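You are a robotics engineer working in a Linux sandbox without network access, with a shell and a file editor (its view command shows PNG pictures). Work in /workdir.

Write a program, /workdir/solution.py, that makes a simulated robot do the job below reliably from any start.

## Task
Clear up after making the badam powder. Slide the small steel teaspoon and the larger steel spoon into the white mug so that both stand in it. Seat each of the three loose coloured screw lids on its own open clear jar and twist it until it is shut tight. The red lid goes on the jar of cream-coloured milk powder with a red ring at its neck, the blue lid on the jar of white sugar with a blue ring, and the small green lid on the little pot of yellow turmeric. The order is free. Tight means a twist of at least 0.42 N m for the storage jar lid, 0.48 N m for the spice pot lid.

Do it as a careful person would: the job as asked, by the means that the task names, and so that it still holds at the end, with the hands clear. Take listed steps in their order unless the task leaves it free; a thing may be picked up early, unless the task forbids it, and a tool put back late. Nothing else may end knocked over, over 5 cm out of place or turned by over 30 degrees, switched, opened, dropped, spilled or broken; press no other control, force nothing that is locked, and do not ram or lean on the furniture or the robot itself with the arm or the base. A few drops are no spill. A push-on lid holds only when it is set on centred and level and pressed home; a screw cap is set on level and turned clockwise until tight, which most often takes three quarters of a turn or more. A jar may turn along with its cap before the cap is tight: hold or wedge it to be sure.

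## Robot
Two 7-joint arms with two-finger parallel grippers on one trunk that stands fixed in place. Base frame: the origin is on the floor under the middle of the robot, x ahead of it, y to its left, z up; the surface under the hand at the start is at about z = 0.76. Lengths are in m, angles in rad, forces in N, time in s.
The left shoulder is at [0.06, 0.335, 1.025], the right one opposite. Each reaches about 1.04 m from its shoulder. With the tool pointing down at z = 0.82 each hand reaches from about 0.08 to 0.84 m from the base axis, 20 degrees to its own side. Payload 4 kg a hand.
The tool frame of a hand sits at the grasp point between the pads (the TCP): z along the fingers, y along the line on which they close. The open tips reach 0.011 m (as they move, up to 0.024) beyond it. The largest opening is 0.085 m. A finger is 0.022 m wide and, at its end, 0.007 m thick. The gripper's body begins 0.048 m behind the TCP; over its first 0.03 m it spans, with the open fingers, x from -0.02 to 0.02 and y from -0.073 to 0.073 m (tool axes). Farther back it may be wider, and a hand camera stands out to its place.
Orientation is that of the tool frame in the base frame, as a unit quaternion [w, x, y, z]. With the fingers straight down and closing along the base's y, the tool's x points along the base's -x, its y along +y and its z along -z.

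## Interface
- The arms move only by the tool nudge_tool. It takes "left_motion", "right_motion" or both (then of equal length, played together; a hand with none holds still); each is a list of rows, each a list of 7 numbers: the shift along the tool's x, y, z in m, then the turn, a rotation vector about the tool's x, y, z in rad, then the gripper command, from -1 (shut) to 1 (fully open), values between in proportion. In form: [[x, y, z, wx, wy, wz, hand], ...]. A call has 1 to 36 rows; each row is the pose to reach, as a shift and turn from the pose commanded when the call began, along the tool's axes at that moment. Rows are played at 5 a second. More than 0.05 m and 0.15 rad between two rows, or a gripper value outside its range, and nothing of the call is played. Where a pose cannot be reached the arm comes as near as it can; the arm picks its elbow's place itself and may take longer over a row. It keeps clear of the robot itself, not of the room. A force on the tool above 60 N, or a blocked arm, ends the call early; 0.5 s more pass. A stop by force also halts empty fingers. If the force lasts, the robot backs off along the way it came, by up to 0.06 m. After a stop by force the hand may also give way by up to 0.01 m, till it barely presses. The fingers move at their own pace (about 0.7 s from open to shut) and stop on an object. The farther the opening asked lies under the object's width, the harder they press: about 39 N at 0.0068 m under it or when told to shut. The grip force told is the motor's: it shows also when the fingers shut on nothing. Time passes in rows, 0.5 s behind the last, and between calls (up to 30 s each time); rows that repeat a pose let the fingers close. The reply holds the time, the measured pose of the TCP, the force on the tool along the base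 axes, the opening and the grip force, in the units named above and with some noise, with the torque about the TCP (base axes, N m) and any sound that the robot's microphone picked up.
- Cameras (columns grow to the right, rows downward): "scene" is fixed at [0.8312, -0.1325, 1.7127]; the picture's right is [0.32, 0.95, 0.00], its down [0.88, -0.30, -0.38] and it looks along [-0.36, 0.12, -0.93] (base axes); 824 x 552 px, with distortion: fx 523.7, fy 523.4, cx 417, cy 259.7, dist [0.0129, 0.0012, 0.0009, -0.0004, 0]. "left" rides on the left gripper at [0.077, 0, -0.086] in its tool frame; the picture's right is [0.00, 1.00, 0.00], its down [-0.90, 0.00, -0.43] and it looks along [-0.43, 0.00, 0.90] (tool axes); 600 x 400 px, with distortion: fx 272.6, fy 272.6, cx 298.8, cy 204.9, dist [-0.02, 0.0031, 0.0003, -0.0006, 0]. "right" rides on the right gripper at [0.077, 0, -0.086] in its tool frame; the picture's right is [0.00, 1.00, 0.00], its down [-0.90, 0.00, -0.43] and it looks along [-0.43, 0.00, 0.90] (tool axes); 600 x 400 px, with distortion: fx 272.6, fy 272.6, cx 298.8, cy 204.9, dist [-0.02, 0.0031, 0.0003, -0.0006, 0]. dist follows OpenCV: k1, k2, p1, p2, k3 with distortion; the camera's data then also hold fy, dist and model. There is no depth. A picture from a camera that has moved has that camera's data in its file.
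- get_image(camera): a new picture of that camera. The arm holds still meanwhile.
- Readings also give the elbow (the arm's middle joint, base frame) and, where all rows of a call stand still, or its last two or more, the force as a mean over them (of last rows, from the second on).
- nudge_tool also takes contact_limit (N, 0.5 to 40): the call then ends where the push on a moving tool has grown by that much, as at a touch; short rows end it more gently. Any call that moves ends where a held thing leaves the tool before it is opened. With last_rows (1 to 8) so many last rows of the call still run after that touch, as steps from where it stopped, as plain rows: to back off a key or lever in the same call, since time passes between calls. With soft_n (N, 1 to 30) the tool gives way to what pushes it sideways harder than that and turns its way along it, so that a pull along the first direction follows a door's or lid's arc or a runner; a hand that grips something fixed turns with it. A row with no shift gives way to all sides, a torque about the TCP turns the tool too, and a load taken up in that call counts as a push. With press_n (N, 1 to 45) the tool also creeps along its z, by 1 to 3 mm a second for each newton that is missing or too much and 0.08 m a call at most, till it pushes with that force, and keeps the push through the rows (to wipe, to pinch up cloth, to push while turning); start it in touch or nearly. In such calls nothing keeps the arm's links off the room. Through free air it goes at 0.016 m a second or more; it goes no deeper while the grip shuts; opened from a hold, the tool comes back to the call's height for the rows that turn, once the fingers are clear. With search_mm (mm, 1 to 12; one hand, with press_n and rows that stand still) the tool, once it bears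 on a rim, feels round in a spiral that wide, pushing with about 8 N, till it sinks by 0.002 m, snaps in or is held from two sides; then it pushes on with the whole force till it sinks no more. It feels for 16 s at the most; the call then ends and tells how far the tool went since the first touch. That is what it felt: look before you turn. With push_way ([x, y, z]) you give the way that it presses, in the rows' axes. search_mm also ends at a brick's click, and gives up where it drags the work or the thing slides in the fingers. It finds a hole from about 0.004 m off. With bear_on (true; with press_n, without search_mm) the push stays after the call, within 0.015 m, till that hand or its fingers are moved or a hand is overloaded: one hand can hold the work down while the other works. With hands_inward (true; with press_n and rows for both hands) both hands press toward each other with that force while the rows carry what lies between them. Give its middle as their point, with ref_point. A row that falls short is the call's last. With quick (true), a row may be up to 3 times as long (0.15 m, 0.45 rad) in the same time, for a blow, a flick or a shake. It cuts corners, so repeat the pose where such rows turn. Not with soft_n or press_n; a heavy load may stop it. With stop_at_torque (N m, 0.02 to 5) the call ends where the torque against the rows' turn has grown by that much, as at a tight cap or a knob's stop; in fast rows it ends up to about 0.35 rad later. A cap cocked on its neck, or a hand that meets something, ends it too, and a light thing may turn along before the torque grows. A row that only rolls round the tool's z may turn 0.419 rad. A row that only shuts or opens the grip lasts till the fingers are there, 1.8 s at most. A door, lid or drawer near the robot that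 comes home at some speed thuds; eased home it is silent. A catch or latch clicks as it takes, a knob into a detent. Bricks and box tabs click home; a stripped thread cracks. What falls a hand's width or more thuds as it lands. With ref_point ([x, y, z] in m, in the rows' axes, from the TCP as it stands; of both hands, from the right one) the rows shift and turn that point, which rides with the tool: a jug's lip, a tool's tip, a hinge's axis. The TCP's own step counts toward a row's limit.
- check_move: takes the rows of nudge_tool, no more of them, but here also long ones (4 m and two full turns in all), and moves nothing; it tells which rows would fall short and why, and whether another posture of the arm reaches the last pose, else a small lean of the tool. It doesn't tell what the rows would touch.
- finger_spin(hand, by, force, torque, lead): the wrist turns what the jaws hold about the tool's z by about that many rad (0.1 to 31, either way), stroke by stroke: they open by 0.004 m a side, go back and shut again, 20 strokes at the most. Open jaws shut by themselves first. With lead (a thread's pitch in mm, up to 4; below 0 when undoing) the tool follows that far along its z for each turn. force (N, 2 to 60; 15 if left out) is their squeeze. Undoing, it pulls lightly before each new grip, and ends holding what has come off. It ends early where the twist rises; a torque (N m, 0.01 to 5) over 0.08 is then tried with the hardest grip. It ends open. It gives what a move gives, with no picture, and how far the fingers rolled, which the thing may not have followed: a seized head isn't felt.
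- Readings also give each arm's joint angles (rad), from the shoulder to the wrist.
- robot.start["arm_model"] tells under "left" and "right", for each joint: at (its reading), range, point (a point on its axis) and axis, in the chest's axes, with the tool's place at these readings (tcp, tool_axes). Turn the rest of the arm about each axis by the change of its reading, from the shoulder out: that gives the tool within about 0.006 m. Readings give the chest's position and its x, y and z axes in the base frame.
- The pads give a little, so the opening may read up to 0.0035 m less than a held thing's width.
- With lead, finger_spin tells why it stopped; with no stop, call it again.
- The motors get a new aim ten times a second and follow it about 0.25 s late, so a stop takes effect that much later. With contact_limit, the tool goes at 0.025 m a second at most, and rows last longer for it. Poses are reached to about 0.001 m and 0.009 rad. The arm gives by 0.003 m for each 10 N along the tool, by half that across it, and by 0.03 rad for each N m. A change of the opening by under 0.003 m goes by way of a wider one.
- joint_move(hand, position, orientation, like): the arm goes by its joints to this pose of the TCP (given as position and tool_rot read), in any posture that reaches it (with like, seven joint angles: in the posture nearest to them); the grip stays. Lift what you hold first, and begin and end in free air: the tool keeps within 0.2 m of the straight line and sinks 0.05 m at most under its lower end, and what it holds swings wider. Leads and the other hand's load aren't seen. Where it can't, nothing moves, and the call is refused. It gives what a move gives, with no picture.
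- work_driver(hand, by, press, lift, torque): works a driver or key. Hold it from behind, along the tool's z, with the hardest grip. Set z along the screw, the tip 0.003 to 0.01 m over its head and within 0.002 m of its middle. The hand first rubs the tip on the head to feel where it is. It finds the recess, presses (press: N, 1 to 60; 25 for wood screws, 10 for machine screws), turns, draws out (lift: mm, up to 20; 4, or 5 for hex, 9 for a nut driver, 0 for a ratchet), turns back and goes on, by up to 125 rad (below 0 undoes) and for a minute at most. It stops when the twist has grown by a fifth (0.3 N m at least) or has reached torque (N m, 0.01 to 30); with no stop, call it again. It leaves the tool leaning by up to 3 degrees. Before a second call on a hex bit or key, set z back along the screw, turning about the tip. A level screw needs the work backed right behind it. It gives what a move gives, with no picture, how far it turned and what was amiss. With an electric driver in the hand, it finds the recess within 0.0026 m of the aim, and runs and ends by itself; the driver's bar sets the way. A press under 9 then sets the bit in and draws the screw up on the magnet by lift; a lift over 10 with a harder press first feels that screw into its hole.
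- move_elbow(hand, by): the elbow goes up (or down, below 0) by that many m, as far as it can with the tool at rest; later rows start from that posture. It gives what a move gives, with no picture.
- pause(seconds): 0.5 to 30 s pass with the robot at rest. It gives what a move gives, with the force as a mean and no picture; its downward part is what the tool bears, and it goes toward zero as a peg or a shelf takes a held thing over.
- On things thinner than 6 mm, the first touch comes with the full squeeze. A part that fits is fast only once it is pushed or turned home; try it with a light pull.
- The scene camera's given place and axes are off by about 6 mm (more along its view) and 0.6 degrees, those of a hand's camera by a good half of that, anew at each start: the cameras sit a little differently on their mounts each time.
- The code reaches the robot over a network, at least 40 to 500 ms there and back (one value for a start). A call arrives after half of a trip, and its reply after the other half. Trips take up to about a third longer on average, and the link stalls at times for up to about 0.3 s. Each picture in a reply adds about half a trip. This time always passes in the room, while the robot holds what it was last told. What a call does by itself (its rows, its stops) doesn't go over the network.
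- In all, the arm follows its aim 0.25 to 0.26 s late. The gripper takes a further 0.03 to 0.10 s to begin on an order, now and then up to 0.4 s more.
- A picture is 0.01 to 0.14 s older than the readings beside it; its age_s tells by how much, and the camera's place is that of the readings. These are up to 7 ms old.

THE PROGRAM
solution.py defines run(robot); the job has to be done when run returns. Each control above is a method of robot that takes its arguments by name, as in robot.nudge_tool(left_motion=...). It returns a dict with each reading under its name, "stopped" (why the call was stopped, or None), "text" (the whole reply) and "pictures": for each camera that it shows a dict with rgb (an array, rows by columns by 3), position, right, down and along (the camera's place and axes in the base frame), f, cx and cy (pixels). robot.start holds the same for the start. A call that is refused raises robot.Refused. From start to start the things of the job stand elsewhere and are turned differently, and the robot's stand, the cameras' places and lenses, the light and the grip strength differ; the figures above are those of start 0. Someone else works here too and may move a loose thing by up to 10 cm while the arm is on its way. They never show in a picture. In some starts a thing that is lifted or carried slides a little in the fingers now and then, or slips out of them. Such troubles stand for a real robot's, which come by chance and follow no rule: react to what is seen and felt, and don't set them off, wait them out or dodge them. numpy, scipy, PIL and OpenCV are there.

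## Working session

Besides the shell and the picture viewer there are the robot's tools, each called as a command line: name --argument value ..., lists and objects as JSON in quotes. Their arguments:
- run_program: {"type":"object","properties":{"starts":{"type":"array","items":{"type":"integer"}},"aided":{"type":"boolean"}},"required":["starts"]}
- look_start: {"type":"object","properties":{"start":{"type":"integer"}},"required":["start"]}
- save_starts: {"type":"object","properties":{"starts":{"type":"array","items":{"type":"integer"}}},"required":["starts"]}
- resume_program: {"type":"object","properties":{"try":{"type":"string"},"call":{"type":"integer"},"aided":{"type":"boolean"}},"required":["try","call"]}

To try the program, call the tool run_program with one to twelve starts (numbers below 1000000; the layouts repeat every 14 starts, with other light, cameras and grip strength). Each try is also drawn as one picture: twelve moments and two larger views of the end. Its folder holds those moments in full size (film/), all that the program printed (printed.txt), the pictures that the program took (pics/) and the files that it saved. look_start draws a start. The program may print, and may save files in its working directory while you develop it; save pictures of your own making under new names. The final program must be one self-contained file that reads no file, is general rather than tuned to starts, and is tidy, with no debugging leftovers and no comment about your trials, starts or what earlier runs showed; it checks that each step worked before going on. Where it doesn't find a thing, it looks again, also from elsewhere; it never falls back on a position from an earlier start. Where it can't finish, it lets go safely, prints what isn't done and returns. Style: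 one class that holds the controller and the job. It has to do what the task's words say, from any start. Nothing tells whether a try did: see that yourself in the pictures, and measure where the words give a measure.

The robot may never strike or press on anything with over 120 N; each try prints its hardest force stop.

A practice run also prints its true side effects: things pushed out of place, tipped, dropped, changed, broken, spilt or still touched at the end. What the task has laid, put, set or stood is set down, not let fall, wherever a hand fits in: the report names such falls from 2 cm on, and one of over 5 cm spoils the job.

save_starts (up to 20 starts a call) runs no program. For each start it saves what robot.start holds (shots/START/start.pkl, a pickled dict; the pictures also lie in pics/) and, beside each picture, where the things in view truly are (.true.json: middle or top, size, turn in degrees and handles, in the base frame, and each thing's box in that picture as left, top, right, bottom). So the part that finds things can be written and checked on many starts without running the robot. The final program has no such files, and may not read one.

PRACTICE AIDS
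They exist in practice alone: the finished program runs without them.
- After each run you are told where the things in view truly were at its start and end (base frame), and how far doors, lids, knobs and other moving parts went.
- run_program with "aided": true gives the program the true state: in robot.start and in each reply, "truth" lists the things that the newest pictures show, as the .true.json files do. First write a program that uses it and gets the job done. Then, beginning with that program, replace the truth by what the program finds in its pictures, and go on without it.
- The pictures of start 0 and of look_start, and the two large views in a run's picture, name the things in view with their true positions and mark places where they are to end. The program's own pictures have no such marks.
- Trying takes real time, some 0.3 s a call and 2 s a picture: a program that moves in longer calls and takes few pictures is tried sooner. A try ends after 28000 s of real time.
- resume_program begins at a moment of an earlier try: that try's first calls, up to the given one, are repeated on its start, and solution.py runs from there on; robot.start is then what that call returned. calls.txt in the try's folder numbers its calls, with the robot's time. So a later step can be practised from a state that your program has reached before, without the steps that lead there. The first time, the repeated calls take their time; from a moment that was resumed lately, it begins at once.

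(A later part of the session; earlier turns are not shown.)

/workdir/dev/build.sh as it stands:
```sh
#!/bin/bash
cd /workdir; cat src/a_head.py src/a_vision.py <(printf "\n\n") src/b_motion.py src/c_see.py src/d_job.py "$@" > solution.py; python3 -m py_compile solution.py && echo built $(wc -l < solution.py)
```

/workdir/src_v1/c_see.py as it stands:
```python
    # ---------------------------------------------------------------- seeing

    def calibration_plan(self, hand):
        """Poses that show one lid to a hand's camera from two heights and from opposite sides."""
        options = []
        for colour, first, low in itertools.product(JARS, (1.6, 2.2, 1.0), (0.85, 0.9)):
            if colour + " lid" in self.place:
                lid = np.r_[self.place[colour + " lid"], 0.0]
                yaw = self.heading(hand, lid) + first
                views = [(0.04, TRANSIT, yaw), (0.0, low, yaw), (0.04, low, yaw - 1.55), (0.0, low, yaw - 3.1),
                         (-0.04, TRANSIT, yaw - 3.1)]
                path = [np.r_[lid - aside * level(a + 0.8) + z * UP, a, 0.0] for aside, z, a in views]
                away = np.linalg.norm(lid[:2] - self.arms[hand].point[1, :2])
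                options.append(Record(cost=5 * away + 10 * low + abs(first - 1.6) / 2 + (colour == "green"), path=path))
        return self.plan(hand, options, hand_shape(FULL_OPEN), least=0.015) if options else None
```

```bash
cd /workdir; sed -n 1,300p src/d_job.py
```

```text
    # ------------------------------------------------------------- any thing

    def still_there(self, hand, name):
        """Look at a thing from a hand; False if it lies too far off for the plan that is in hand."""
        before = self.place[name]
        self.find(hand, name)
        return not self.differ(self.place[name], before)

    def reach_for(self, name, make_plan, hover):
        """Bring an open hand to hover over a thing, planning anew whenever the thing has moved."""
        for _ in range(5):
            plan = make_plan(name)
            if not plan:
                self.unseen.add(name)
                raise RuntimeError(f"no way was found to handle the {name}")
            self.park(OTHER[plan.hand])
            self.withdraw(plan.hand)
            self.opening[plan.hand] = FULL_OPEN
            self.travel(plan.hand, plan.q[0])
            low = shifted(plan.path[1], UP * hover)
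            self.move(plan.hand, (plan.path[0] + low) / 2, rest=1)
            if self.still_there(plan.hand, name):
                self.move(plan.hand, low, step=0.03, rest=2)
                if self.still_there(plan.hand, name):
                    return plan
        raise RuntimeError(f"the {name} does not stay in place")

    def holds(self, hand, thinnest):
        return self.state[hand + "_opening"] > thinnest and self.state[hand + "_grasp_force"] > 5

    def carrying(self, hand):
        return hand in self.load and self.holds(hand, self.load[hand].thinnest)

    def carry_back(self, hand):
        """Bring what a hand still carries over the place that it was taken from."""
        if self.carrying(hand):
            load, here = self.load[hand], self.pose(hand)
            with suppress(RuntimeError):
                self.move(hand, at_height(here, max(here[2], load.home[2])), step=0.02)
            if load.posture is not None:
                self.travel(hand, load.posture, load.balls)
            self.move(hand, load.home, step=0.03)

    def set_down(self, hand):
        """Lower what a hand still carries until something bears it."""
        if self.carrying(hand):
            self.move(hand, at_height(self.pose(hand), TABLE), contact_limit=4)

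    def release(self, hand):
        self.load.pop(hand, None)
        if self.state[hand + "_grasp_force"] > 2 or self.opening[hand] == SHUT:
            self.set_grip(hand, min(FULL_OPEN, self.state[hand + "_opening"] + 0.02))

    # ------------------------------------------------------------------ lids

    @staticmethod
    def lid_on_tool(jar, pitch):
        """Where the middle of a lid's top lies, in tool axes, when it is gripped at a pitch."""
        grip = pinch_pose(np.array([0.008 * np.sin(pitch), 0.0, 0.0015]), 0.0, pitch, 2 * jar.lid_radius)
        return (UP * LID_HEIGHT - grip[:3]) @ attitude(0.0, pitch)

    def seat_point(self, colour):
        """The middle of a lid's top when it sits on its jar."""
        return np.r_[self.place[colour + " jar"], TABLE + JARS[colour].rim + SEATED]

    def plan_capping(self, hand, colour, pitches, holding=False):
        """How a hand fetches a lid, shows its jar to the camera, seats the lid and turns one stroke.

        A far jar takes a leaning hand and shorter strokes.
        """
        jar, seat = JARS[colour], self.seat_point(colour)
        fetching = not holding and colour not in self.capped
        options = []
        for pitch, sweep, middle in itertools.product(pitches, (2.7, 1.8, 1.3), (0.0, -0.5, 0.5)):
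            on_tool = self.lid_on_tool(jar, pitch)
            yaw = self.heading(hand, seat) + middle + sweep / 2
            view = pose_for(np.r_[(seat - 0.074 * level(yaw))[:2], TABLE + CARRY], yaw, pitch, on_tool)
            stroke = [pose_for(seat, yaw - sweep * share, pitch, on_tool) for share in (0, 0.5, 1)]
            if colour in self.capped:
                lead = [shifted(stroke[0], UP * 0.11)]
            else:
                lead = [view, pose_for(seat + UP * 0.02, yaw, pitch + jar.tilt, on_tool)]
            for pick_turn in (0.0, -0.6, 0.6, -1.2, 1.2, -1.9, -2.6) if fetching else (0.0,):
                fetch = []
                if fetching:
                    lid = np.r_[self.place[colour + " lid"], TABLE + LID_HEIGHT]
                    grip = pose_for(lid, yaw + pick_turn, pitch, on_tool)
                    fetch = [at_height(grip, TRANSIT), grip, at_height(grip, view[2])]
                options.append(Record(cost=4 * pitch + 0.5 * (2.7 - sweep) + 0.4 * abs(middle) + 0.15 * abs(pick_turn),
                                      path=fetch + lead + stroke + [shifted(stroke[-1], UP * 0.02)],
                                      view=view, yaw=yaw, pitch=pitch, sweep=sweep))
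        plan = self.plan(hand, options, hand_shape(jar.opening), [colour + " lid", colour + " jar"], holding)
        if plan:
            plan.hold = self.plan_hold(colour, plan)
        return plan if plan and plan.hold else None

    def plan_hold(self, colour, capping):
        """How the free hand comes in from the side and pinches the jar under the capping hand."""
        jar, hand = JARS[colour], OTHER[capping.hand]
        axis = np.r_[self.place[colour + " jar"], TABLE + jar.hold_height]
        options = []
        swings = (0, -0.08, 0.08, -0.16, 0.16, -0.26, 0.26, -0.4, 0.4, -0.6, 0.6)
        for swing, steep, lane, far in itertools.product(swings, (0.0, 0.25), (0.0, -0.035, 0.035), (0.2, 0.15)):
            yaw, pitch = self.heading(hand, axis) + swing, jar.hold_pitch
            legs = [(far, lane, TRANSIT - axis[2], 0.95 - steep), (0.115, lane, 0.075, 1.15 - steep),
                    (0.075, 0.6 * lane, 0.012, pitch - 0.1 - steep / 2), (0.045, 0.0, 0.0, pitch),
                    (jar.hold_short, 0.0, 0.0, pitch)]
            path = [np.r_[axis - short * level(yaw) + side * level(yaw + np.pi / 2) + rise * UP, yaw, lean]
                    for short, side, rise, lean in legs]
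            options.append(Record(cost=1.5 * abs(swing) + steep + 10 * abs(lane) - 8 * (far - 0.2), path=path))
        stroke = capping.q[capping.marks[-4]:capping.marks[-2] + 1]
        capper = self.balls(capping.hand, stroke, hand_shape(2 * jar.lid_radius))
        return self.plan(hand, options, hand_shape(jar.opening), [colour + " jar", colour + " lid"], other=capper)

    def plan_lid(self, name):
        """The better hand's plan for a lid, with an upright hand if either can do it so."""
        colour = name.split()[0]
        for pitches in ((0.0,), (0.1, 0.2), (0.3, 0.4, 0.5)):
            plans = [plan for plan in (self.plan_capping(hand, colour, pitches) for hand in OTHER) if plan]
            if plans:
                return min(plans, key=lambda plan: plan.cost + plan.hold.cost)
        return None

    def grip_lid(self, hand, name, yaw, pitch):
        """From just above, lower the fingers round a lid on the table or on its jar and shut them."""
        jar = JARS[name.split()[0]]
        self.opening[hand] = jar.opening
        for _ in range(5):
            top = np.r_[self.place[name], TABLE + self.circle(name).height]
            grip = pose_for(top, yaw, pitch, self.lid_on_tool(jar, pitch))
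            self.settle(hand, shifted(grip, UP * 0.02))
            self.move(hand, grip, contact_limit=3)
            if self.measured(hand)[0][2] < grip[2] + 0.004:
                self.set_grip(hand, SHUT)
                if self.holds(hand, 2 * jar.lid_radius - 0.006):
                    return
                self.set_grip(hand, jar.opening)
            self.move(hand, shifted(grip, UP * 0.04), step=0.015, rest=2)
            if not self.still_there(hand, name):
                break
        raise RuntimeError(f"the fingers did not get hold of the {name.split()[0]} lid")

    def lift_lid(self, hand, colour, height):
        """Raise a gripped lid straight up, till the tool is at a height."""
        here = self.pose(hand)
        self.load[hand] = Record(home=at_height(here, height), posture=None,
                                 thinnest=2 * JARS[colour].lid_radius - 0.008)
        self.place.pop(colour + " lid", None)
        self.capped.discard(colour)
        self.move(hand, shifted(here, UP * 0.01), self.load[hand].home, step=0.025)

    def plan_turning_over(self, hand, name):
        """How a hand takes an upturned lid leaning far back, and leans far ahead to stand it past its balance."""
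        jar, lid = JARS[name.split()[0]], np.r_[self.place[name], TABLE + LID_HEIGHT / 2]
        middle = self.lid_on_tool(jar, TAKE_UPTURNED) - (UP * LID_HEIGHT / 2) @ attitude(0.0, TAKE_UPTURNED)
        tipped = jar.tip_over - TAKE_UPTURNED
        height = jar.lid_radius * np.sin(tipped) - LID_HEIGHT / 2 * np.cos(tipped)
        options = []
        for first, last, ahead, aside in itertools.product((-2.6, -2.1, -1.6, 1.6, 2.1, 2.6), (0, -0.5, 0.5, -1, 1),
                                                           (0.5, 0.58), (0, -0.08, 0.08, -0.16, 0.16)):
            spot = np.array([ahead, lid[1] + aside, TABLE + height])
            grip = pose_for(lid, self.heading(hand, lid) + first, TAKE_UPTURNED, middle)
            edge = pose_for(spot, self.heading(hand, spot) + last, jar.tip_over, middle)
            upright = at_height((grip + edge) / 2, TABLE + CARRY)
            options.append(Record(cost=5 * np.linalg.norm(spot - lid) + 0.5 * abs(last) - 0.5 * (abs(first) - 2.6),
                                  path=[at_height(grip, TRANSIT), grip, shifted(grip, UP * 0.08), upright,
                                        shifted(edge, UP * 0.08), edge,
                                        shifted(edge, UP * 0.02 - 0.07 * level(edge[3]))]))
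        return self.plan(hand, options, hand_shape(jar.opening, [(*middle, jar.lid_radius)]), [name])

    def turn_over(self, colour):
        """Tip a lid that lies upside down back onto its skirt."""
        name = colour + " lid"
        for hand in OTHER:
            self.park(hand)
        plans = [plan for plan in (self.plan_turning_over(hand, name) for hand in OTHER) if plan]
        if not plans:
            raise RuntimeError(f"no way was found to turn the {name} over")
        plan = min(plans, key=lambda plan: plan.cost)
        hand, (_, grip, lifted, upright, above, edge, away) = plan.hand, plan.path
        self.opening[hand] = JARS[colour].opening
        self.travel(hand, plan.q[0])
        self.grip_lid(hand, name, *grip[3:])
        self.lift_lid(hand, colour, lifted[2])
        self.move(hand, upright, above, shifted(edge, UP * 0.02), step=0.025)
        self.move(hand, shifted(edge, -UP * 0.006), contact_limit=2)
        self.release(hand)
        self.move(hand, away, step=0.008)

    def find_jar(self, colour, plan):
        """With the lid in hand, measure where its jar stands. Returns the plan, renewed if the jar has moved."""
        hand, name = plan.hand, colour + " jar"
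        for _ in range(4):
            self.move(hand, plan.view, step=0.03, rest=3)
            if not self.carrying(hand):
                raise RuntimeError(f"the {colour} lid has left the fingers")
            if self.still_there(hand, name):
                return plan
            plan = self.plan_capping(hand, colour, (plan.pitch,), holding=True)
            if not plan:
                break
        raise RuntimeError(f"the {name} has moved out of this hand's reach")

    def hook_lid(self, colour, plan):
        """Hook the low side of the tilted lid's skirt behind the neck, level the lid and lower it till it touches.

        The skirt draws the jar under the lid's middle on the way.
        """
        hand, jar, ahead = plan.hand, JARS[colour], level(plan.yaw)
        on_tool, pitch = self.find_held_lid(hand, colour, plan.pitch)
        skirt = jar.lid_radius - 0.003
        hook = on_tool - np.array([skirt, 0.0, LID_HEIGHT]) @ attitude(0.0, pitch)
        edge = np.r_[self.place[colour + " jar"], TABLE + jar.rim - 0.0035] - skirt * ahead
        behind = pose_for(edge - 0.005 * ahead, plan.yaw, pitch + jar.tilt, hook)
        flat = pose_for(edge + 0.0035 * ahead, plan.yaw, pitch, hook)
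        self.settle(hand, shifted(behind, UP * 0.014))
        self.move(hand, behind, shifted(behind, 0.0085 * ahead), flat, step=0.0025, turn=0.03, rest=1)
        self.load[hand].home = flat
        self.move(hand, shifted(flat, -UP * 0.015), contact_limit=3)
        self.capped.add(colour)

    def seated(self, colour, plan):
        """Press the lid down on its jar; True if it comes to rest as low as the neck lets it go."""
        hand = plan.hand
        self.move(hand, self.pose(hand), rest=4, **self.pressing(hand, 6))
        on_tool, _ = self.find_held_lid(hand, colour, plan.pitch)
        position, axes = self.measured(hand)
        top = position + axes @ on_tool
        if not -0.01 < top[2] - self.seat_point(colour)[2] < 0.0035:
            return False
        self.place[colour + " jar"] = top[:2]
        self.load.pop(hand, None)
        return True

    def seat_lid(self, colour, plan):
        """Set the gripped lid level on its jar's neck, unless it sits there. Returns the plan that it came to use."""
        if colour in self.capped and self.seated(colour, plan):
            return plan
        for _ in range(3):
            self.lift_lid(plan.hand, colour, plan.view[2])
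            plan = self.find_jar(colour, plan)
            self.hook_lid(colour, plan)
            if self.seated(colour, plan):
                return plan
        raise RuntimeError(f"the {colour} lid does not seat on its jar")

    def pressing(self, hand, force):
        """Arguments of a move that keeps a push straight down."""
        return dict(press_n=force, push_way=(-UP @ self.aim[hand][1]).tolist())

    def hold_jar(self, colour, plan):
        """Pinch the jar with the free hand; if it is too wide for that, set the open fingertips against it."""
        jar = JARS[colour]
        plan.hold = self.plan_hold(colour, plan) or plan.hold
        hand, path = plan.hold.hand, plan.hold.path
        self.opening[hand] = jar.opening
        self.travel(hand, plan.hold.q[0])
        self.way_in[hand] = path
        self.move(hand, *path[:3], step=0.03)
        self.settle(hand, path[3])
        self.move(hand, path[4], contact_limit=3)
        if np.linalg.norm(self.measured(hand)[0] - path[4][:3]) > 0.014:
            raise RuntimeError(f"the fingers do not get round the {colour} jar")
        if not jar.wedged:
            self.set_grip(hand, SHUT)
            if not self.holds(hand, 2 * jar.radius - 0.007):
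                raise RuntimeError(f"the fingers get no hold on the {colour} jar")

    def wedge(self, colour, plan, force):
        """Draw a wide jar by its lid into the V between the other hand's fingertips, until it bears with a force."""
        outward = level(plan.hold.path[-1][3])
        for _ in range(5 * JARS[colour].wedged):
            pushes = [np.dot(self.state[hand + "_wrist_force"], outward) for hand in (plan.hand, plan.hold.hand)]
            missing = force - (pushes[0] - pushes[1]) / 2
            if abs(missing) < 1.2:
                break
            step = np.clip(missing * GIVE, -0.008, 0.008)
            self.move(plan.hand, shifted(self.pose(plan.hand), -step * outward), step=0.003, rest=2)

    def centre_jar(self, colour, plan):
        """Wedge a wide jar lightly, and shift it sideways for as long as it bears on one fingertip alone."""
        left = level(plan.hold.path[-1][3] + np.pi / 2)
        for _ in range(4 * JARS[colour].wedged):
            self.wedge(colour, plan, 5)
            skew = self.state[plan.hold.hand + "_wrist_torque"][2]
            if abs(skew) < 0.14:
                break
            self.move(plan.hand, shifted(self.pose(plan.hand), -0.003 * np.sign(skew) * left), rest=2)

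    def twist(self, colour, plan):
        """The torque with which a hand turns a lid clockwise about its middle."""
        lever = self.aim[plan.hand][1] @ self.lid_on_tool(JARS[colour], plan.pitch)
        torque, force = (self.state[f"{plan.hand}_wrist_{kind}"] for kind in ("torque", "force"))
        return torque[2] - np.cross(lever, force)[2]

    def turning(self, colour, plan, turns):
        """Poses that turn a hand clockwise, from where it is aimed, round the middle of the lid in it."""
        here, on_tool = self.pose(plan.hand), self.lid_on_tool(JARS[colour], plan.pitch)
        middle = here[:3] + attitude(*here[3:]) @ on_tool
        return [pose_for(middle, here[3] - turn, here[4], on_tool) for turn in turns]
```

```bash
cd /workdir; sed -n 301,600p src/d_job.py
```

```text
    def regrip_lid(self, colour, plan, yaw):
        """Let go of a lid on its jar, turn to a yaw over it and take it again."""
        hand, name = plan.hand, colour + " jar"
        self.wedge(colour, plan, 0)
        self.set_grip(hand, JARS[colour].opening)
        self.move(hand, shifted(self.pose(hand), UP * 0.028), step=0.015)
        now = self.pose(hand, plan.yaw - plan.sweep / 2)[3]
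        self.move(hand, *self.turning(colour, plan, np.linspace(0, now - yaw, 7)), turn=0.145, rest=2)
        self.find(hand, name)
        self.grip_lid(hand, name, yaw, plan.pitch)

    def screw_lid(self, colour, plan):
        """Turn the seated lid clockwise, stroke by stroke, until it binds and can be made tight."""
        for _ in range(int(3 * np.pi / plan.sweep) + 1):
            self.centre_jar(colour, plan)
            arc = self.turning(colour, plan, np.arange(0.1, plan.sweep + 0.01, 0.1))
            binds = self.move(plan.hand, *arc, stop_at_torque=0.17, **self.pressing(plan.hand, 5))
            if binds and self.tighten_lid(colour, plan):
                return
            self.regrip_lid(colour, plan, plan.yaw)
        raise RuntimeError(f"the {colour} lid turns without binding")

    def tighten_lid(self, colour, plan):
        """Turn on in small steps until the measured twist is safely above what counts as tight.

        For this the fingers close along the line of the other hand, where they bear a push best.
        Returns False if the lid turns out to run freely still.
        """
        hand, tight = plan.hand, JARS[colour].tight
        middle = plan.yaw - plan.sweep / 2
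        across = middle + wrap(2 * (plan.hold.path[-1][3] - middle) + np.pi) / 2
        self.regrip_lid(colour, plan, np.clip(across + 0.2, plan.yaw - plan.sweep + 0.6, plan.yaw))
        twists, turned = [0.0], 0.0
        while turned < (0.9 if max(twists) > 0.2 else 0.45):
            self.wedge(colour, plan, 11)
            more = np.clip((tight + 0.14 - twists[-1]) / 2.4, 0.035, 0.12)
            self.move(hand, *self.turning(colour, plan, [more]), turn=0.045, rest=2)
            twists.append(self.twist(colour, plan))
            turned += more
            if twists[-1] > tight + 0.14 or np.mean(twists[-3:]) > tight + 0.07:
                return True
        if max(twists) > 0.3:
            raise RuntimeError(f"the {colour} lid or its jar slips before it is tight")
        return False

    def release_jar(self, colour, plan):
        """Ease the forces between the hands, then take them off one after the other."""
        hand, holder = plan.hand, plan.hold.hand
        self.wedge(colour, plan, 0)
        self.set_grip(holder, JARS[colour].opening)
        self.move(holder, plan.hold.path[3], step=0.005)
        self.set_grip(hand, JARS[colour].opening)
        self.park(holder)
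        self.move(hand, shifted(self.pose(hand), UP * 0.04), step=0.015, rest=2)

    def close_jar(self, colour):
        """Take a lid where it lies, on the table or on its jar, seat it if need be, and screw it tight."""
        on_jar = colour in self.capped
        name = colour + (" jar" if on_jar else " lid")
        plan = self.reach_for(name, self.plan_lid, hover=0.045)
        if not on_jar and self.upside_down(plan.hand, name):
            self.turn_over(colour)
            return
        self.grip_lid(plan.hand, name, plan.path[1][3], plan.pitch)
        plan = self.seat_lid(colour, plan)
        self.hold_jar(colour, plan)
        try:
            self.screw_lid(colour, plan)
            self.done.add(colour)
        finally:
            self.release_jar(colour, plan)

    # ---------------------------------------------------------------- spoons

    def spoon_grip(self, name, hold):
        """The pose that pinches a spoon's handle on the table.

        A hold says how far along from the handle's end, with how much lean, and how far askew:
        at 0 the camera is on the side of the handle's end, at half a turn on the side of the bowl.
        """
        x, y, yaw = self.place[name]
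        point = np.array([x, y, TABLE]) + (hold.along - SPOONS[name].length / 2) * level(yaw)
        return pinch_pose(point, yaw + np.pi + hold.askew, hold.lean, SPOON_OPENING)

    @staticmethod
    def spoon_on_tool(name, hold):
        """Balls in tool axes that cover a held spoon, from its tip over its middle to its handle's end."""
        spoon, way = SPOONS[name], np.sign(np.cos(hold.askew))
        line = np.array([[way * (hold.along - spoon.length * share), 0, 0.011] for share in (1, 0.8, 0.5, 0.25, 0)])
        line = (line - pinch_pose(np.zeros(3), 0.0, hold.lean, SPOON_OPENING)[:3]) @ attitude(0.0, hold.lean)
        return np.c_[line, [0.008, spoon.width / 2, 0.01, 0.008, 0.008]]

    def plan_pinch(self, hand, name, alongs, leans, askews):
        """The best hold on a spoon for which a hand has room; alongs come in the order of preference."""
        options = []
        for (rank, along), lean, askew in itertools.product(enumerate(alongs), leans, askews):
            hold = Record(cost=0.4 * rank + 6 * abs(lean) + 3 * abs(np.sin(askew)), along=along, lean=lean, askew=askew)
            grip = self.spoon_grip(name, hold)
            hold.path = [at_height(grip, TRANSIT + 0.02), grip]
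            options.append(hold)
        return self.plan(hand, options, hand_shape(SPOON_OPENING), [name])

    def standing_path(self, name, tip, yaw, pitch):
        """Poses that show the mug to the camera and bring a spoon's tip over its mouth and to its floor."""
        middle, side = np.r_[self.place["mug"], TABLE], SPOONS[name].side * level(yaw + np.pi / 2)
        points = [middle + side / 2 + UP * CARRY, middle + side / 2 + UP * (MUG.rim + 0.015),
                  middle + side - 0.014 * level(yaw) + UP * MUG.floor]
        view = at_height(np.r_[middle - 0.16 * level(yaw), yaw, 0.8], pose_for(points[0], yaw, 0.8, tip)[2] + 0.01)
        return [view] + [pose_for(point, yaw, pitch, tip) for point in points]

    def plan_standing(self, name, hold):
        balls, options = self.spoon_on_tool(name, hold), []
        for swing, slant in itertools.product((0, -0.25, 0.25, -0.5, 0.5, -0.8, 0.8), (0.3, 0.18, 0.42)):
            yaw, pitch = self.heading(hold.hand, self.place["mug"]) + swing, np.pi / 2 - slant
            path = self.standing_path(name, balls[0, :3], yaw, pitch)
            path.append(shifted(path[-1], -0.04 * attitude(yaw, pitch)[:, 2]))
            options.append(Record(cost=abs(swing) + 3 * abs(slant - 0.3), path=path, tip=balls[0, :3]))
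        return self.plan(hold.hand, options, hand_shape(0.02, balls), ["mug"])

    def plan_spoon(self, name):
        """An upright hold near the handle's end, by either hand, with which a spoon can be stood in the mug."""
        holds = [self.plan_pinch(hand, name, SPOONS[name].grips, (0.0,), (0.0, -0.15, 0.15)) for hand in OTHER]
        pairs = [(hold, self.plan_standing(name, hold)) for hold in holds if hold]
        costs = [(hold.cost + standing.cost, hold) for hold, standing in pairs if standing]
        return min(costs, key=lambda pair: pair[0])[1] if costs else None

    def plan_any_hold(self, name):
        """A hold by either hand anywhere on a spoon's handle, best at the spoon's middle."""
        alongs = SPOONS[name].length * np.array([0.53, 0.43, 0.33, 0.23, 0.13])
        askews = [turn + off for turn in (0.0, np.pi) for off in (0.0, -0.3, 0.3, -0.6, 0.6)]
        for leans in ((0.0,), (-0.2, 0.2), (-0.4, 0.4, -0.6, 0.6)):
            holds = [hold for hold in (self.plan_pinch(hand, name, alongs, leans, askews) for hand in OTHER) if hold]
            if holds:
                return min(holds, key=lambda hold: hold.cost)
        return None

    def take_spoon(self, name, make_plan):
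        """Feel the fingertips down onto the table on both sides of a spoon's handle, ease them shut and lift it."""
        hold = self.reach_for(name, make_plan, hover=0.11)
        hand, grip = hold.hand, self.spoon_grip(name, hold)
        self.set_grip(hand, SPOON_OPENING + 0.015 * abs(np.sin(hold.askew)))
        self.settle(hand, shifted(grip, UP * 0.02))
        self.move(hand, shifted(grip, -UP * 0.008), contact_limit=2)
        if self.measured(hand)[0][2] > grip[2] + 0.003:
            raise RuntimeError(f"the fingers did not get down beside the {name}")
        for spare in (0.008, 0.003, -0.001, -0.005):
            with suppress(RuntimeError):  # a first light touch may be reported as a lost hold
                self.set_grip(hand, SPOONS[name].handle + spare)
        self.set_grip(hand, SHUT)
        del self.place[name]
        self.load[hand] = Record(home=at_height(grip, hold.path[0][2]), posture=None, thinnest=0.0015,
                                 balls=self.spoon_on_tool(name, hold))
        self.lift_spoon(hand, name)
        return hold

    def lift_spoon(self, hand, name):
        load = self.load[hand]
        self.move(hand, shifted(self.pose(hand), UP * 0.015), step=0.006)
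        if not self.carrying(hand):
            raise RuntimeError(f"the fingers missed the {name}")
        load.width = self.state[hand + "_opening"]
        self.move(hand, load.home, step=0.03)
        load.posture = self.joints(hand)

    def keeps_spoon(self, hand, name):
        """Whether a spoon still lies in the fingers as it was lifted.

        One that has rolled onto its edge may hang down, so it is straightened on the table and lifted again.
        """
        if not self.carrying(hand):
            raise RuntimeError(f"the {name} has left the fingers")
        if self.holds(hand, self.load[hand].width - 0.003):
            return True
        self.carry_back(hand)
        self.set_down(hand)
        self.lift_spoon(hand, name)
        return False

    def lay_aside(self, name):
        """Take a spoon out of a tight spot and lay it crosswise on the free table in front of the robot."""
        hold = self.take_spoon(name, self.plan_any_hold)
        hand, load, options = hold.hand, self.load[hold.hand], []
        for x, y, yaw in itertools.product((0.5, 0.46), np.linspace(-0.15, 0.35, 11), (-np.pi / 2, np.pi / 2)):
            pose = pose_for(np.array([x, y, TABLE + 0.011]), yaw, hold.lean, load.balls[2, :3])
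            options.append(Record(cost=3 * np.linalg.norm((pose - load.home)[:2]),
                                  path=[at_height(pose, load.home[2]), pose]))
        way = self.plan(hand, options, hand_shape(FULL_OPEN, load.balls + [0, 0, 0, 0.035]))
        if not way:
            raise RuntimeError(f"there is no free place for the {name}")
        self.travel(hand, way.q[0], load.balls)
        load.home, load.posture = way.path[0], None
        self.move(hand, shifted(way.path[1], UP * 0.05), step=0.03)
        self.set_down(hand)
        self.release(hand)
        self.move(hand, load.home, step=0.03)
        tip, _, middle = (way.path[1][:3] + load.balls[:3, :3] @ attitude(*way.path[1][3:]).T)[:, :2]
        self.place[name] = np.r_[middle, np.arctan2(*(tip - middle)[::-1])]

    def slide_in(self, name, hold):
        """Carry the held spoon to the mug, lower it until its tip is felt to stand on the floor, and let go."""
        hand = hold.hand
        for _ in range(5):
            standing = self.plan_standing(name, hold)
            if not standing:
                raise RuntimeError("this hand cannot reach into the mug")
            self.keeps_spoon(hand, name)
            self.travel(hand, standing.q[0], self.load[hand].balls)
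            if not (self.keeps_spoon(hand, name) and self.still_there(hand, "mug")):
                continue
            view, above, rim, floor = self.standing_path(name, standing.tip, *standing.path[-1][3:])
            self.move(hand, above, shifted(rim, UP * 0.01), step=0.03, rest=1)
            self.move(hand, rim, floor, shifted(floor, -UP * 0.012), contact_limit=2)
            if self.measured(hand)[0][2] < floor[2] + 0.025:
                break
            self.move(hand, rim, above, view, step=0.02)
        else:
            raise RuntimeError(f"the {name} does not go into the mug")
        del self.load[hand]
        self.done.add(name)
        self.set_grip(hand, SPOON_OPENING)
        self.move(hand, self.pose(hand), rest=2)
        self.withdraw(hand, ["mug"])

    def stand_spoon(self, name):
        """Put a spoon into the mug. However it got there, it is in if it darkens a part of the mug's mouth."""
        before = self.mug_mouth()
        if not self.plan_spoon(name):
            self.lay_aside(name)
        hold = self.take_spoon(name, self.plan_spoon)
        try:
            self.slide_in(name, hold)
        finally:
            self.let_go()
            after = self.mug_mouth()
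            if before and after and not self.differ(before.place, after.place):
                darkened = np.mean(after.shade < 0.85 * before.shade) > 0.015
                (self.done.add if darkened else self.done.discard)(name)

    # --------------------------------------------------------- the whole job

    def let_go(self):
        """Put down or release whatever the hands hold, and bring them clear, the one at a jar's side first."""
        hands = sorted(OTHER, key=lambda hand: -abs(self.pose(hand)[4]))
        for step, hand in itertools.product((self.carry_back, self.set_down, self.release, self.park), hands):
            try:
                step(hand)
            except RuntimeError as trouble:
                print(f"While clearing the hands: {trouble}.")

    def attempt(self, job):
        if len(self.calibrated) < len(OTHER):
            self.calibrate()
        needed = (job + " jar", job + " lid") if job in JARS else (job, "mug")
        lost = [name for name in needed if name in self.things() and name not in self.place]
        if lost:
            raise RuntimeError(f"the {lost[0]} is nowhere to be seen")
        (self.close_jar if job in JARS else self.stand_spoon)(job)

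    def work(self):
        """Take the jobs in turn, with a fresh look before each and at the end."""
        tries = dict.fromkeys(JOBS, 0)
        self.let_go()
        for _ in range(TRIES * len(JOBS)):
            try:
                self.survey()
                pending = [job for job in JOBS if job not in self.done and tries[job] < TRIES]
                if not pending:
                    break
                job = min(pending, key=tries.get)
                tries[job] += 1
                self.attempt(job)
            except RuntimeError as trouble:
                print(f"Setback: {trouble}.")
            self.let_go()
        for job in JOBS:
            if job not in self.done:
                print(f"Not done: the {job} " + ("lid is not tight." if job in JARS else "is not in the mug."))


def run(robot):
    ClearUp(robot).work()
```

```bash
cd /workdir; dev/build.sh dev/logged.py; cp -r src src_bak4
```

```text
built 1544
```

run_program --starts '[120,121,125,126,113,140,131,128,129,130,132,133]' --aided true

```text
start 120: the program ran to its end; ended at 551 s after 287 calls; force stops 0; side effects: none; picture: runs/027_start120/film.png
truly, at the start (base frame, m): teaspoon middle [0.414, 0.218, 0.767], turned -175.0 degrees; mug top [0.838, 0.169, 0.767], turned 152.0 degrees; spoon middle [0.385, 0.051, 0.769], turned -49.0 degrees; storage jar middle [0.62, 0.0, 0.821], turned -90.0 degrees; storage jar middle [0.63, 0.2, 0.821], turned -90.0 degrees; spice pot middle [0.559, -0.173, 0.804], turned 162.0 degrees; spice pot lid middle [0.5, -0.27, 0.767], turned -90.0 degrees; storage jar lid middle [0.45, -0.12, 0.767], turned -90.0 degrees; big grinder jar lid middle [0.671, -0.346, 0.78], turned -70.0 degrees; storage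 jar lid middle [0.48, 0.3, 0.767], turned -90.0 degrees; dial middle [0.67, -0.525, 0.808], turned to 0.0 degrees (shut 0.0, open 355.0); kitchen timer middle [0.67, -0.525, 0.777], turned -100.0 degrees
truly, at the end (base frame, m): teaspoon middle [0.85, 0.153, 0.829], turned 177.0 degrees; mug top [0.838, 0.169, 0.767], turned 152.0 degrees; spoon middle [0.867, 0.167, 0.844], turned 159.0 degrees; storage jar middle [0.617, 0.006, 0.821], turned -88.0 degrees; storage jar middle [0.628, 0.201, 0.821], turned -83.0 degrees; spice pot middle [0.563, -0.165, 0.804], turned 147.0 degrees; spice pot lid middle [0.563, -0.165, 0.844], turned -1.0 degrees; storage jar lid middle [0.628, 0.201, 0.879], turned 12.0 degrees; dial middle [0.67, -0.525, 0.808], turned to 0.0 degrees (shut 0.0, open 355.0)
truly, parts that move: dial turns from 0 (shut) to 355 (open) degrees: 0 at the start, 0 to 0 on the way, 0 at the end; kitchen scale tare button slides from 0 (shut) to 2 (open) mm: -0 at the start, -0 to -0 on the way, -0 at the end
Setback: the right arm stopped on its way: stopped (right hand): the held thing left the tool; the commanded pose is now the measured one.

start 121: the program ran to its end; ended at 605 s after 297 calls; force stops 0; side effects: none; picture: runs/027_start121/film.png
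truly, at the start (base frame, m): teaspoon middle [0.534, -0.008, 0.767], turned -75.0 degrees; mug top [0.809, 0.028, 0.767], turned -121.0 degrees; spoon middle [0.524, 0.139, 0.769], turned -21.0 degrees; storage jar middle [0.67, -0.05, 0.821], turned -90.0 degrees; storage jar middle [0.68, 0.15, 0.821], turned -90.0 degrees; spice pot middle [0.725, -0.226, 0.804], turned -126.0 degrees; storage jar lid middle [0.5, -0.17, 0.767], turned -90.0 degrees; spice pot lid middle [0.55, -0.32, 0.767], turned -90.0 degrees; storage jar lid middle [0.53, 0.25, 0.767], turned -90.0 degrees; big grinder jar lid middle [0.721, -0.396, 0.78], turned -70.0 degrees
truly, at the end (base frame, m): teaspoon middle [0.819, 0.017, 0.824], turned 172.0 degrees; mug top [0.809, 0.028, 0.767], turned -121.0 degrees; spoon middle [0.833, 0.044, 0.844], turned -164.0 degrees; storage jar middle [0.669, -0.044, 0.821], turned -93.0 degrees; storage jar middle [0.677, 0.15, 0.821], turned -88.0 degrees; spice pot middle [0.726, -0.216, 0.804], turned -132.0 degrees
truly, parts that move: kitchen scale tare button slides from 0 (shut) to 2 (open) mm: -0 at the start, -0 to -0 on the way, -0 at the end; dial turns from 0 (shut) to 355 (open) degrees: 0 at the start, 0 to 0 on the way, 0 at the end; mixer speed dial turns from 0 (shut) to 120 (open) degrees: 0 at the start, 0 to 0 on the way, 0 at the end; mixer pulse button slides from 0 (shut) to 4 (open) mm: -0 at the start, -0 to -0 on the way, -0 at the end
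Setback: the left arm stopped on its way: stopped (left hand): the held thing left the tool; the commanded pose is now the measured one.

start 125: the program ran to its end; ended at 564 s after 289 calls; force stops 0; side effects: none; picture: runs/027_start125/film.png
truly, at the start (base frame, m): teaspoon middle [0.429, -0.019, 0.767], turned -59.0 degrees; mug top [0.981, 0.165, 0.767], turned 144.0 degrees; spoon middle [0.453, 0.14, 0.769], turned -168.0 degrees; storage jar middle [0.67, -0.05, 0.821], turned -90.0 degrees; storage jar middle [0.68, 0.15, 0.821], turned -90.0 degrees; spice pot middle [0.745, -0.233, 0.804], turned -127.0 degrees; storage jar lid middle [0.53, 0.25, 0.767], turned -90.0 degrees; storage jar lid middle [0.5, -0.17, 0.767], turned -90.0 degrees; spice pot lid middle [0.55, -0.32, 0.767], turned -90.0 degrees
truly, at the end (base frame, m): teaspoon middle [0.997, 0.154, 0.828], turned -169.0 degrees; mug top [0.981, 0.165, 0.767], turned 145.0 degrees; spoon middle [1.009, 0.17, 0.845], turned 170.0 degrees; storage jar middle [0.666, -0.045, 0.821], turned -93.0 degrees; storage jar middle [0.683, 0.153, 0.821], turned -90.0 degrees; spice pot middle [0.747, -0.228, 0.804], turned -133.0 degrees
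truly, parts that move: kitchen scale tare button slides from 0 (shut) to 2 (open) mm: -0 at the start, -0 to -0 on the way, -0 at the end; dial turns from 0 (shut) to 355 (open) degrees: 0 at the start, 0 to 0 on the way, 0 at the end; mixer speed dial turns from 0 (shut) to 120 (open) degrees: 0 at the start, 0 to 0 on the way, 0 at the end; mixer pulse button slides from 0 (shut) to 4 (open) mm: -0 at the start, -0 to -0 on the way, -0 at the end; mixer motor coupler turns from 0 (shut) to 360 (open) degrees: -0 at the start, -0 to -0 on the way, -0 at the end

start 126: the program ran to its end; ended at 748 s after 326 calls; force stops 0; side effects: none; picture: runs/027_start126/film.png
truly, at the start (base frame, m): teaspoon middle [0.587, -0.018, 0.767], turned -85.0 degrees; mug top [0.878, 0.071, 0.767], turned 170.0 degrees; spoon middle [0.484, 0.117, 0.769], turned -168.0 degrees; storage jar middle [0.67, 0.0, 0.821], turned -90.0 degrees; storage jar middle [0.68, 0.2, 0.821], turned -90.0 degrees; spice pot middle [0.645, -0.185, 0.804], turned 155.0 degrees; spice pot lid middle [0.55, -0.27, 0.767], turned -90.0 degrees; storage jar lid middle [0.5, -0.12, 0.767], turned -90.0 degrees; storage jar lid middle [0.53, 0.3, 0.767], turned -90.0 degrees; big grinder jar lid middle [0.721, -0.346, 0.78], turned -70.0 degrees; dial middle [0.72, -0.525, 0.808], turned to 0.0 degrees (shut 0.0, open 355.0)
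truly, at the end (base frame, m): teaspoon middle [0.886, 0.053, 0.829], turned 178.0 degrees; mug top [0.878, 0.071, 0.767], turned 170.0 degrees; spoon middle [0.904, 0.073, 0.844], turned -180.0 degrees; storage jar middle [0.668, 0.006, 0.821], turned -87.0 degrees; storage jar middle [0.675, 0.201, 0.821], turned -85.0 degrees; spice pot middle [0.648, -0.18, 0.804], turned 152.0 degrees
truly, parts that move: dial turns from 0 (shut) to 355 (open) degrees: 0 at the start, 0 to 0 on the way, 0 at the end; mixer speed dial turns from 0 (shut) to 120 (open) degrees: 0 at the start, 0 to 0 on the way, 0 at the end; kitchen scale tare button slides from 0 (shut) to 2 (open) mm: -0 at the start, -0 to -0 on the way, -0 at the end; mixer pulse button slides from 0 (shut) to 4 (open) mm: -0 at the start, -0 to -0 on the way, -0 at the end; mixer motor coupler turns from 0 (shut) to 360 (open) degrees: -0 at the start, -0 to -0 on the way, -0 at the end
Setback: the right hand stopped short: stopped in row 3 (right hand): the held thing left the tool; the commanded pose is now the measured one.
Setback: the left arm stopped on its way: stopped (left hand): the held thing left the tool; the commanded pose is now the measured one.

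start 113: the program ran to its end; ended at 570 s after 275 calls; force stops 0; side effects: none; picture: runs/027_start113/film.png
truly, at the start (base frame, m): teaspoon middle [0.476, -0.055, 0.767], turned 87.0 degrees; mug top [0.859, 0.166, 0.767], turned 19.0 degrees; spoon middle [0.481, 0.276, 0.769], turned 79.0 degrees; storage jar middle [0.72, 0.05, 0.821], turned -90.0 degrees; storage jar middle [0.73, 0.25, 0.821], turned -90.0 degrees; spice pot middle [0.689, -0.115, 0.804], turned 107.0 degrees; storage jar lid middle [0.55, -0.07, 0.767], turned -90.0 degrees; spice pot lid middle [0.6, -0.22, 0.767], turned -90.0 degrees; storage jar lid middle [0.58, 0.35, 0.767], turned -90.0 degrees; big grinder jar lid middle [0.771, -0.296, 0.78], turned -70.0 degrees
truly, at the end (base frame, m): teaspoon middle [0.876, 0.155, 0.829], turned -158.0 degrees; mug top [0.859, 0.166, 0.767], turned 19.0 degrees; spoon middle [0.886, 0.174, 0.844], turned 180.0 degrees; storage jar middle [0.72, 0.05, 0.821], turned -90.0 degrees; storage jar middle [0.724, 0.25, 0.821], turned -84.0 degrees; spice pot middle [0.69, -0.111, 0.804], turned 98.0 degrees
truly, parts that move: kitchen scale tare button slides from 0 (shut) to 2 (open) mm: -0 at the start, -0 to -0 on the way, -0 at the end; dial turns from 0 (shut) to 355 (open) degrees: 0 at the start, 0 to 0 on the way, 0 at the end; mixer speed dial turns from 0 (shut) to 120 (open) degrees: 0 at the start, 0 to 0 on the way, 0 at the end; mixer pulse button slides from 0 (shut) to 4 (open) mm: -0 at the start, -0 to -0 on the way, -0 at the end

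start 140: the program ran to its end; ended at 641 s after 300 calls; force stops 0; side effects: none; picture: runs/027_start140/film.png
truly, at the start (base frame, m): teaspoon middle [0.587, -0.018, 0.767], turned -84.0 degrees; mug top [0.878, 0.071, 0.767], turned 170.0 degrees; spoon middle [0.484, 0.117, 0.769], turned -168.0 degrees; storage jar middle [0.67, 0.0, 0.821], turned -90.0 degrees; storage jar middle [0.68, 0.2, 0.821], turned -90.0 degrees; spice pot middle [0.645, -0.185, 0.804], turned 155.0 degrees; storage jar lid middle [0.5, -0.12, 0.767], turned -90.0 degrees; storage jar lid middle [0.53, 0.3, 0.767], turned -90.0 degrees; spice pot lid middle [0.55, -0.27, 0.767], turned -90.0 degrees
truly, at the end (base frame, m): teaspoon middle [0.886, 0.062, 0.825], turned 170.0 degrees; mug top [0.878, 0.071, 0.767], turned 170.0 degrees; spoon middle [0.907, 0.071, 0.845], turned 163.0 degrees; storage jar middle [0.668, 0.004, 0.821], turned -91.0 degrees; storage jar middle [0.682, 0.205, 0.821], turned -90.0 degrees; spice pot middle [0.646, -0.179, 0.804], turned 150.0 degrees
truly, parts that move: kitchen scale tare button slides from 0 (shut) to 2 (open) mm: -0 at the start, -0 to -0 on the way, -0 at the end; mixer speed dial turns from 0 (shut) to 120 (open) degrees: 0 at the start, 0 to 0 on the way, 0 at the end; dial turns from 0 (shut) to 355 (open) degrees: 0 at the start, 0 to 0 on the way, 0 at the end
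Setback: the right hand stopped short: stopped in row 3 (right hand): the held thing left the tool; the commanded pose is now the measured one.

start 131: the program ran to its end; ended at 547 s after 289 calls; force stops 0; side effects: none; picture: runs/027_start131/film.png
truly, at the start (base frame, m): teaspoon middle [0.447, 0.034, 0.767], turned -179.0 degrees; mug top [0.93, 0.022, 0.767], turned -120.0 degrees; spoon middle [0.514, 0.182, 0.769], turned 176.0 degrees; storage jar middle [0.67, 0.0, 0.821], turned -90.0 degrees; storage jar middle [0.68, 0.2, 0.821], turned -90.0 degrees; spice pot middle [0.738, -0.188, 0.804], turned -9.0 degrees; storage jar lid middle [0.5, -0.12, 0.767], turned -90.0 degrees; spice pot lid middle [0.55, -0.27, 0.767], turned -90.0 degrees; storage jar lid middle [0.53, 0.3, 0.767], turned -90.0 degrees; big grinder jar lid middle [0.721, -0.346, 0.78], turned -70.0 degrees
truly, at the end (base frame, m): teaspoon middle [0.949, 0.018, 0.828], turned -139.0 degrees; mug top [0.93, 0.022, 0.767], turned -120.0 degrees; spoon middle [0.955, 0.013, 0.843], turned 153.0 degrees; storage jar middle [0.666, 0.01, 0.821], turned -98.0 degrees; storage jar middle [0.683, 0.206, 0.821], turned -89.0 degrees; spice pot middle [0.74, -0.178, 0.804], turned -15.0 degrees
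truly, parts that move: kitchen scale tare button slides from 0 (shut) to 2 (open) mm: -0 at the start, -0 to -0 on the way, -0 at the end; dial turns from 0 (shut) to 355 (open) degrees: 0 at the start, 0 to 0 on the way, 0 at the end; mixer speed dial turns from 0 (shut) to 120 (open) degrees: 0 at the start, 0 to 0 on the way, 0 at the end; big grinder jar lid pin slides from 0 (shut) to 3 (open) mm: -0 at the start, -0 to -0 on the way, -0 at the end; mixer pulse button slides from 0 (shut) to 4 (open) mm: -0 at the start, -0 to -0 on the way, -0 at the end

start 128: the program ran to its end; ended at 498 s after 262 calls; force stops 0; side effects: none; picture: runs/027_start128/film.png
truly, at the start (base frame, m): teaspoon middle [0.386, -0.063, 0.767], turned -22.0 degrees; mug top [0.88, -0.057, 0.767], turned 21.0 degrees; spoon middle [0.43, 0.083, 0.769], turned 143.0 degrees; storage jar middle [0.62, -0.05, 0.821], turned -90.0 degrees; storage jar middle [0.63, 0.15, 0.821], turned -90.0 degrees; spice pot middle [0.676, -0.224, 0.804], turned -12.0 degrees; storage jar lid middle [0.48, 0.25, 0.767], turned -90.0 degrees; storage jar lid middle [0.45, -0.17, 0.767], turned -90.0 degrees; spice pot lid middle [0.5, -0.32, 0.767], turned -90.0 degrees
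truly, at the end (base frame, m): teaspoon middle [0.899, -0.059, 0.828], turned -133.0 degrees; mug top [0.88, -0.057, 0.767], turned 21.0 degrees; spoon middle [0.906, -0.067, 0.844], turned 146.0 degrees; storage jar middle [0.618, -0.041, 0.821], turned -83.0 degrees; storage jar middle [0.632, 0.156, 0.821], turned -86.0 degrees; spice pot middle [0.679, -0.216, 0.804], turned -14.0 degrees
truly, parts that move: kitchen scale tare button slides from 0 (shut) to 2 (open) mm: -0 at the start, -0 to -0 on the way, -0 at the end; dial turns from 0 (shut) to 355 (open) degrees: 0 at the start, 0 to 0 on the way, 0 at the end; big grinder jar lid pin slides from 0 (shut) to 3 (open) mm: -0 at the start, -0 to -0 on the way, -0 at the end; mixer speed dial turns from 0 (shut) to 120 (open) degrees: 0 at the start, 0 to 0 on the way, 0 at the end; mixer pulse button slides from 0 (shut) to 4 (open) mm: -0 at the start, -0 to -0 on the way, -0 at the end

start 129: the program ran to its end; ended at 626 s after 283 calls; force stops 0; side effects: none; picture: runs/027_start129/film.png
truly, at the start (base frame, m): teaspoon middle [0.378, 0.178, 0.767], turned -135.0 degrees; mug top [0.862, 0.039, 0.767], turned 120.0 degrees; spoon middle [0.356, 0.368, 0.769], turned -87.0 degrees; storage jar middle [0.62, 0.0, 0.821], turned -90.0 degrees; storage jar middle [0.63, 0.2, 0.821], turned -90.0 degrees; spice pot middle [0.586, -0.149, 0.804], turned -52.0 degrees; storage jar lid middle [0.45, -0.12, 0.767], turned -90.0 degrees; spice pot lid middle [0.5, -0.27, 0.767], turned -90.0 degrees; storage jar lid middle [0.48, 0.3, 0.767], turned -90.0 degrees; big grinder jar lid middle [0.671, -0.346, 0.78], turned -70.0 degrees
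truly, at the end (base frame, m): teaspoon middle [0.875, 0.02, 0.83], turned 176.0 degrees; mug top [0.862, 0.039, 0.767], turned 120.0 degrees; spoon middle [0.891, 0.036, 0.844], turned 158.0 degrees; storage jar middle [0.616, 0.005, 0.821], turned -96.0 degrees; storage jar middle [0.628, 0.201, 0.821], turned -86.0 degrees; spice pot middle [0.59, -0.143, 0.804], turned -54.0 degrees; storage jar lid middle [0.628, 0.201, 0.879], turned 14.0 degrees; dial middle [0.67, -0.525, 0.808], turned to 0.0 degrees (shut 0.0, open 355.0)
truly, parts that move: dial turns from 0 (shut) to 355 (open) degrees: 0 at the start, 0 to 0 on the way, 0 at the end; kitchen scale tare button slides from 0 (shut) to 2 (open) mm: -0 at the start, -0 to -0 on the way, -0 at the end; mixer speed dial turns from 0 (shut) to 120 (open) degrees: 0 at the start, 0 to 0 on the way, 0 at the end; mixer pulse button slides from 0 (shut) to 4 (open) mm: -0 at the start, -0 to -0 on the way, -0 at the end
Setback: the left arm stopped on its way: stopped (left hand): the held thing left the tool; the commanded pose is now the measured one.

start 130: the program ran to its end; ended at 544 s after 263 calls; force stops 0; side effects: none; picture: runs/027_start130/film.png
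truly, at the start (base frame, m): teaspoon middle [0.467, 0.057, 0.767], turned 133.0 degrees; mug top [0.94, 0.107, 0.767], turned 147.0 degrees; spoon middle [0.5, 0.15, 0.769], turned 0.0 degrees; storage jar middle [0.67, 0.0, 0.821], turned -90.0 degrees; storage jar middle [0.68, 0.2, 0.821], turned -90.0 degrees; spice pot middle [0.604, -0.156, 0.804], turned -129.0 degrees; storage jar lid middle [0.53, 0.3, 0.767], turned -90.0 degrees; spice pot lid middle [0.55, -0.27, 0.767], turned -90.0 degrees; storage jar lid middle [0.5, -0.12, 0.767], turned -90.0 degrees; big grinder jar lid middle [0.721, -0.346, 0.78], turned -70.0 degrees; dial middle [0.72, -0.525, 0.808], turned to 0.0 degrees (shut 0.0, open 355.0)
truly, at the end (base frame, m): teaspoon middle [0.957, 0.092, 0.831], turned 178.0 degrees; mug top [0.94, 0.107, 0.767], turned 147.0 degrees; spoon middle [0.969, 0.106, 0.844], turned 162.0 degrees; storage jar middle [0.67, 0.005, 0.821], turned -91.0 degrees; storage jar middle [0.677, 0.201, 0.821], turned -82.0 degrees; spice pot middle [0.608, -0.149, 0.804], turned -132.0 degrees
truly, parts that move: dial turns from 0 (shut) to 355 (open) degrees: 0 at the start, 0 to 0 on the way, 0 at the end; kitchen scale tare button slides from 0 (shut) to 2 (open) mm: -0 at the start, -0 to -0 on the way, -0 at the end; mixer speed dial turns from 0 (shut) to 120 (open) degrees: 0 at the start, 0 to 0 on the way, 0 at the end

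start 132: the program ran to its end; ended at 535 s after 261 calls; force stops 0; side effects: none; picture: runs/027_start132/film.png
truly, at the start (base frame, m): teaspoon middle [0.414, 0.022, 0.767], turned 117.0 degrees; mug top [0.927, 0.244, 0.767], turned -78.0 degrees; spoon middle [0.383, 0.276, 0.769], turned 81.0 degrees; storage jar middle [0.62, 0.0, 0.821], turned -90.0 degrees; storage jar middle [0.63, 0.2, 0.821], turned -90.0 degrees; spice pot middle [0.558, -0.171, 0.804], turned 162.0 degrees; storage jar lid middle [0.45, -0.12, 0.767], turned -90.0 degrees; storage jar lid middle [0.48, 0.3, 0.767], turned -90.0 degrees; spice pot lid middle [0.5, -0.27, 0.767], turned -90.0 degrees
truly, at the end (base frame, m): teaspoon middle [0.94, 0.229, 0.828], turned -171.0 degrees; mug top [0.927, 0.244, 0.767], turned -78.0 degrees; spoon middle [0.956, 0.249, 0.845], turned 170.0 degrees; storage jar middle [0.617, 0.006, 0.821], turned -90.0 degrees; storage jar middle [0.628, 0.202, 0.821], turned -86.0 degrees; spice pot middle [0.561, -0.166, 0.804], turned 159.0 degrees; spice pot lid middle [0.561, -0.166, 0.844], turned 9.0 degrees; storage jar lid middle [0.628, 0.202, 0.879], turned 12.0 degrees; dial middle [0.67, -0.525, 0.808], turned to 0.0 degrees (shut 0.0, open 355.0)
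truly, parts that move: dial turns from 0 (shut) to 355 (open) degrees: 0 at the start, 0 to 0 on the way, 0 at the end; kitchen scale tare button slides from 0 (shut) to 2 (open) mm: -0 at the start, -0 to -0 on the way, -0 at the end; mixer speed dial turns from 0 (shut) to 120 (open) degrees: 0 at the start, 0 to 0 on the way, 0 at the end; mixer pulse button slides from 0 (shut) to 4 (open) mm: -0 at the start, -0 to -0 on the way, -0 at the end; mixer motor coupler turns from 0 (shut) to 360 (open) degrees: -0 at the start, -0 to -0 on the way, -0 at the end

start 133: the program ran to its end; ended at 886 s after 411 calls; force stops 0; side effects: none; picture: runs/027_start133/film.png
truly, at the start (base frame, m): teaspoon middle [0.469, 0.084, 0.767], turned 107.0 degrees; mug top [0.906, 0.189, 0.767], turned 154.0 degrees; spoon middle [0.5, 0.2, 0.769], turned 0.0 degrees; storage jar middle [0.67, 0.05, 0.821], turned -90.0 degrees; storage jar middle [0.68, 0.25, 0.821], turned -90.0 degrees; spice pot middle [0.662, -0.135, 0.804], turned 25.0 degrees; storage jar lid middle [0.53, 0.35, 0.767], turned -90.0 degrees; storage jar lid middle [0.5, -0.07, 0.767], turned -90.0 degrees; spice pot lid middle [0.55, -0.22, 0.767], turned -90.0 degrees; big grinder jar lid middle [0.721, -0.296, 0.78], turned -70.0 degrees
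truly, at the end (base frame, m): teaspoon middle [0.93, 0.177, 0.833], turned 179.0 degrees; mug top [0.906, 0.189, 0.767], turned 154.0 degrees; spoon middle [0.933, 0.192, 0.844], turned 171.0 degrees; storage jar middle [0.67, 0.045, 0.821], turned -93.0 degrees; storage jar middle [0.679, 0.257, 0.821], turned -86.0 degrees; spice pot middle [0.664, -0.127, 0.804], turned 23.0 degrees; storage jar lid middle [0.679, 0.257, 0.879], turned 13.0 degrees
truly, parts that move: kitchen scale tare button slides from 0 (shut) to 2 (open) mm: -0 at the start, -0 to -0 on the way, -0 at the end; dial turns from 0 (shut) to 355 (open) degrees: 0 at the start, 0 to 0 on the way, 0 at the end; mixer speed dial turns from 0 (shut) to 120 (open) degrees: 0 at the start, 0 to 0 on the way, 0 at the end; mixer pulse button slides from 0 (shut) to 4 (open) mm: -0 at the start, -0 to -0 on the way, -0 at the end
Setback: the left hand stopped short: stopped in row 7 (left hand): the held thing left the tool; the commanded pose is now the measured one.
Setback: the left arm stopped on its way: stopped (left hand): the held thing left the tool; the commanded pose is now the measured one.
Setback: the left arm stopped on its way: stopped (left hand): the held thing left the tool; the commanded pose is now the measured one.
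Setback: the fingers missed the teaspoon.
```

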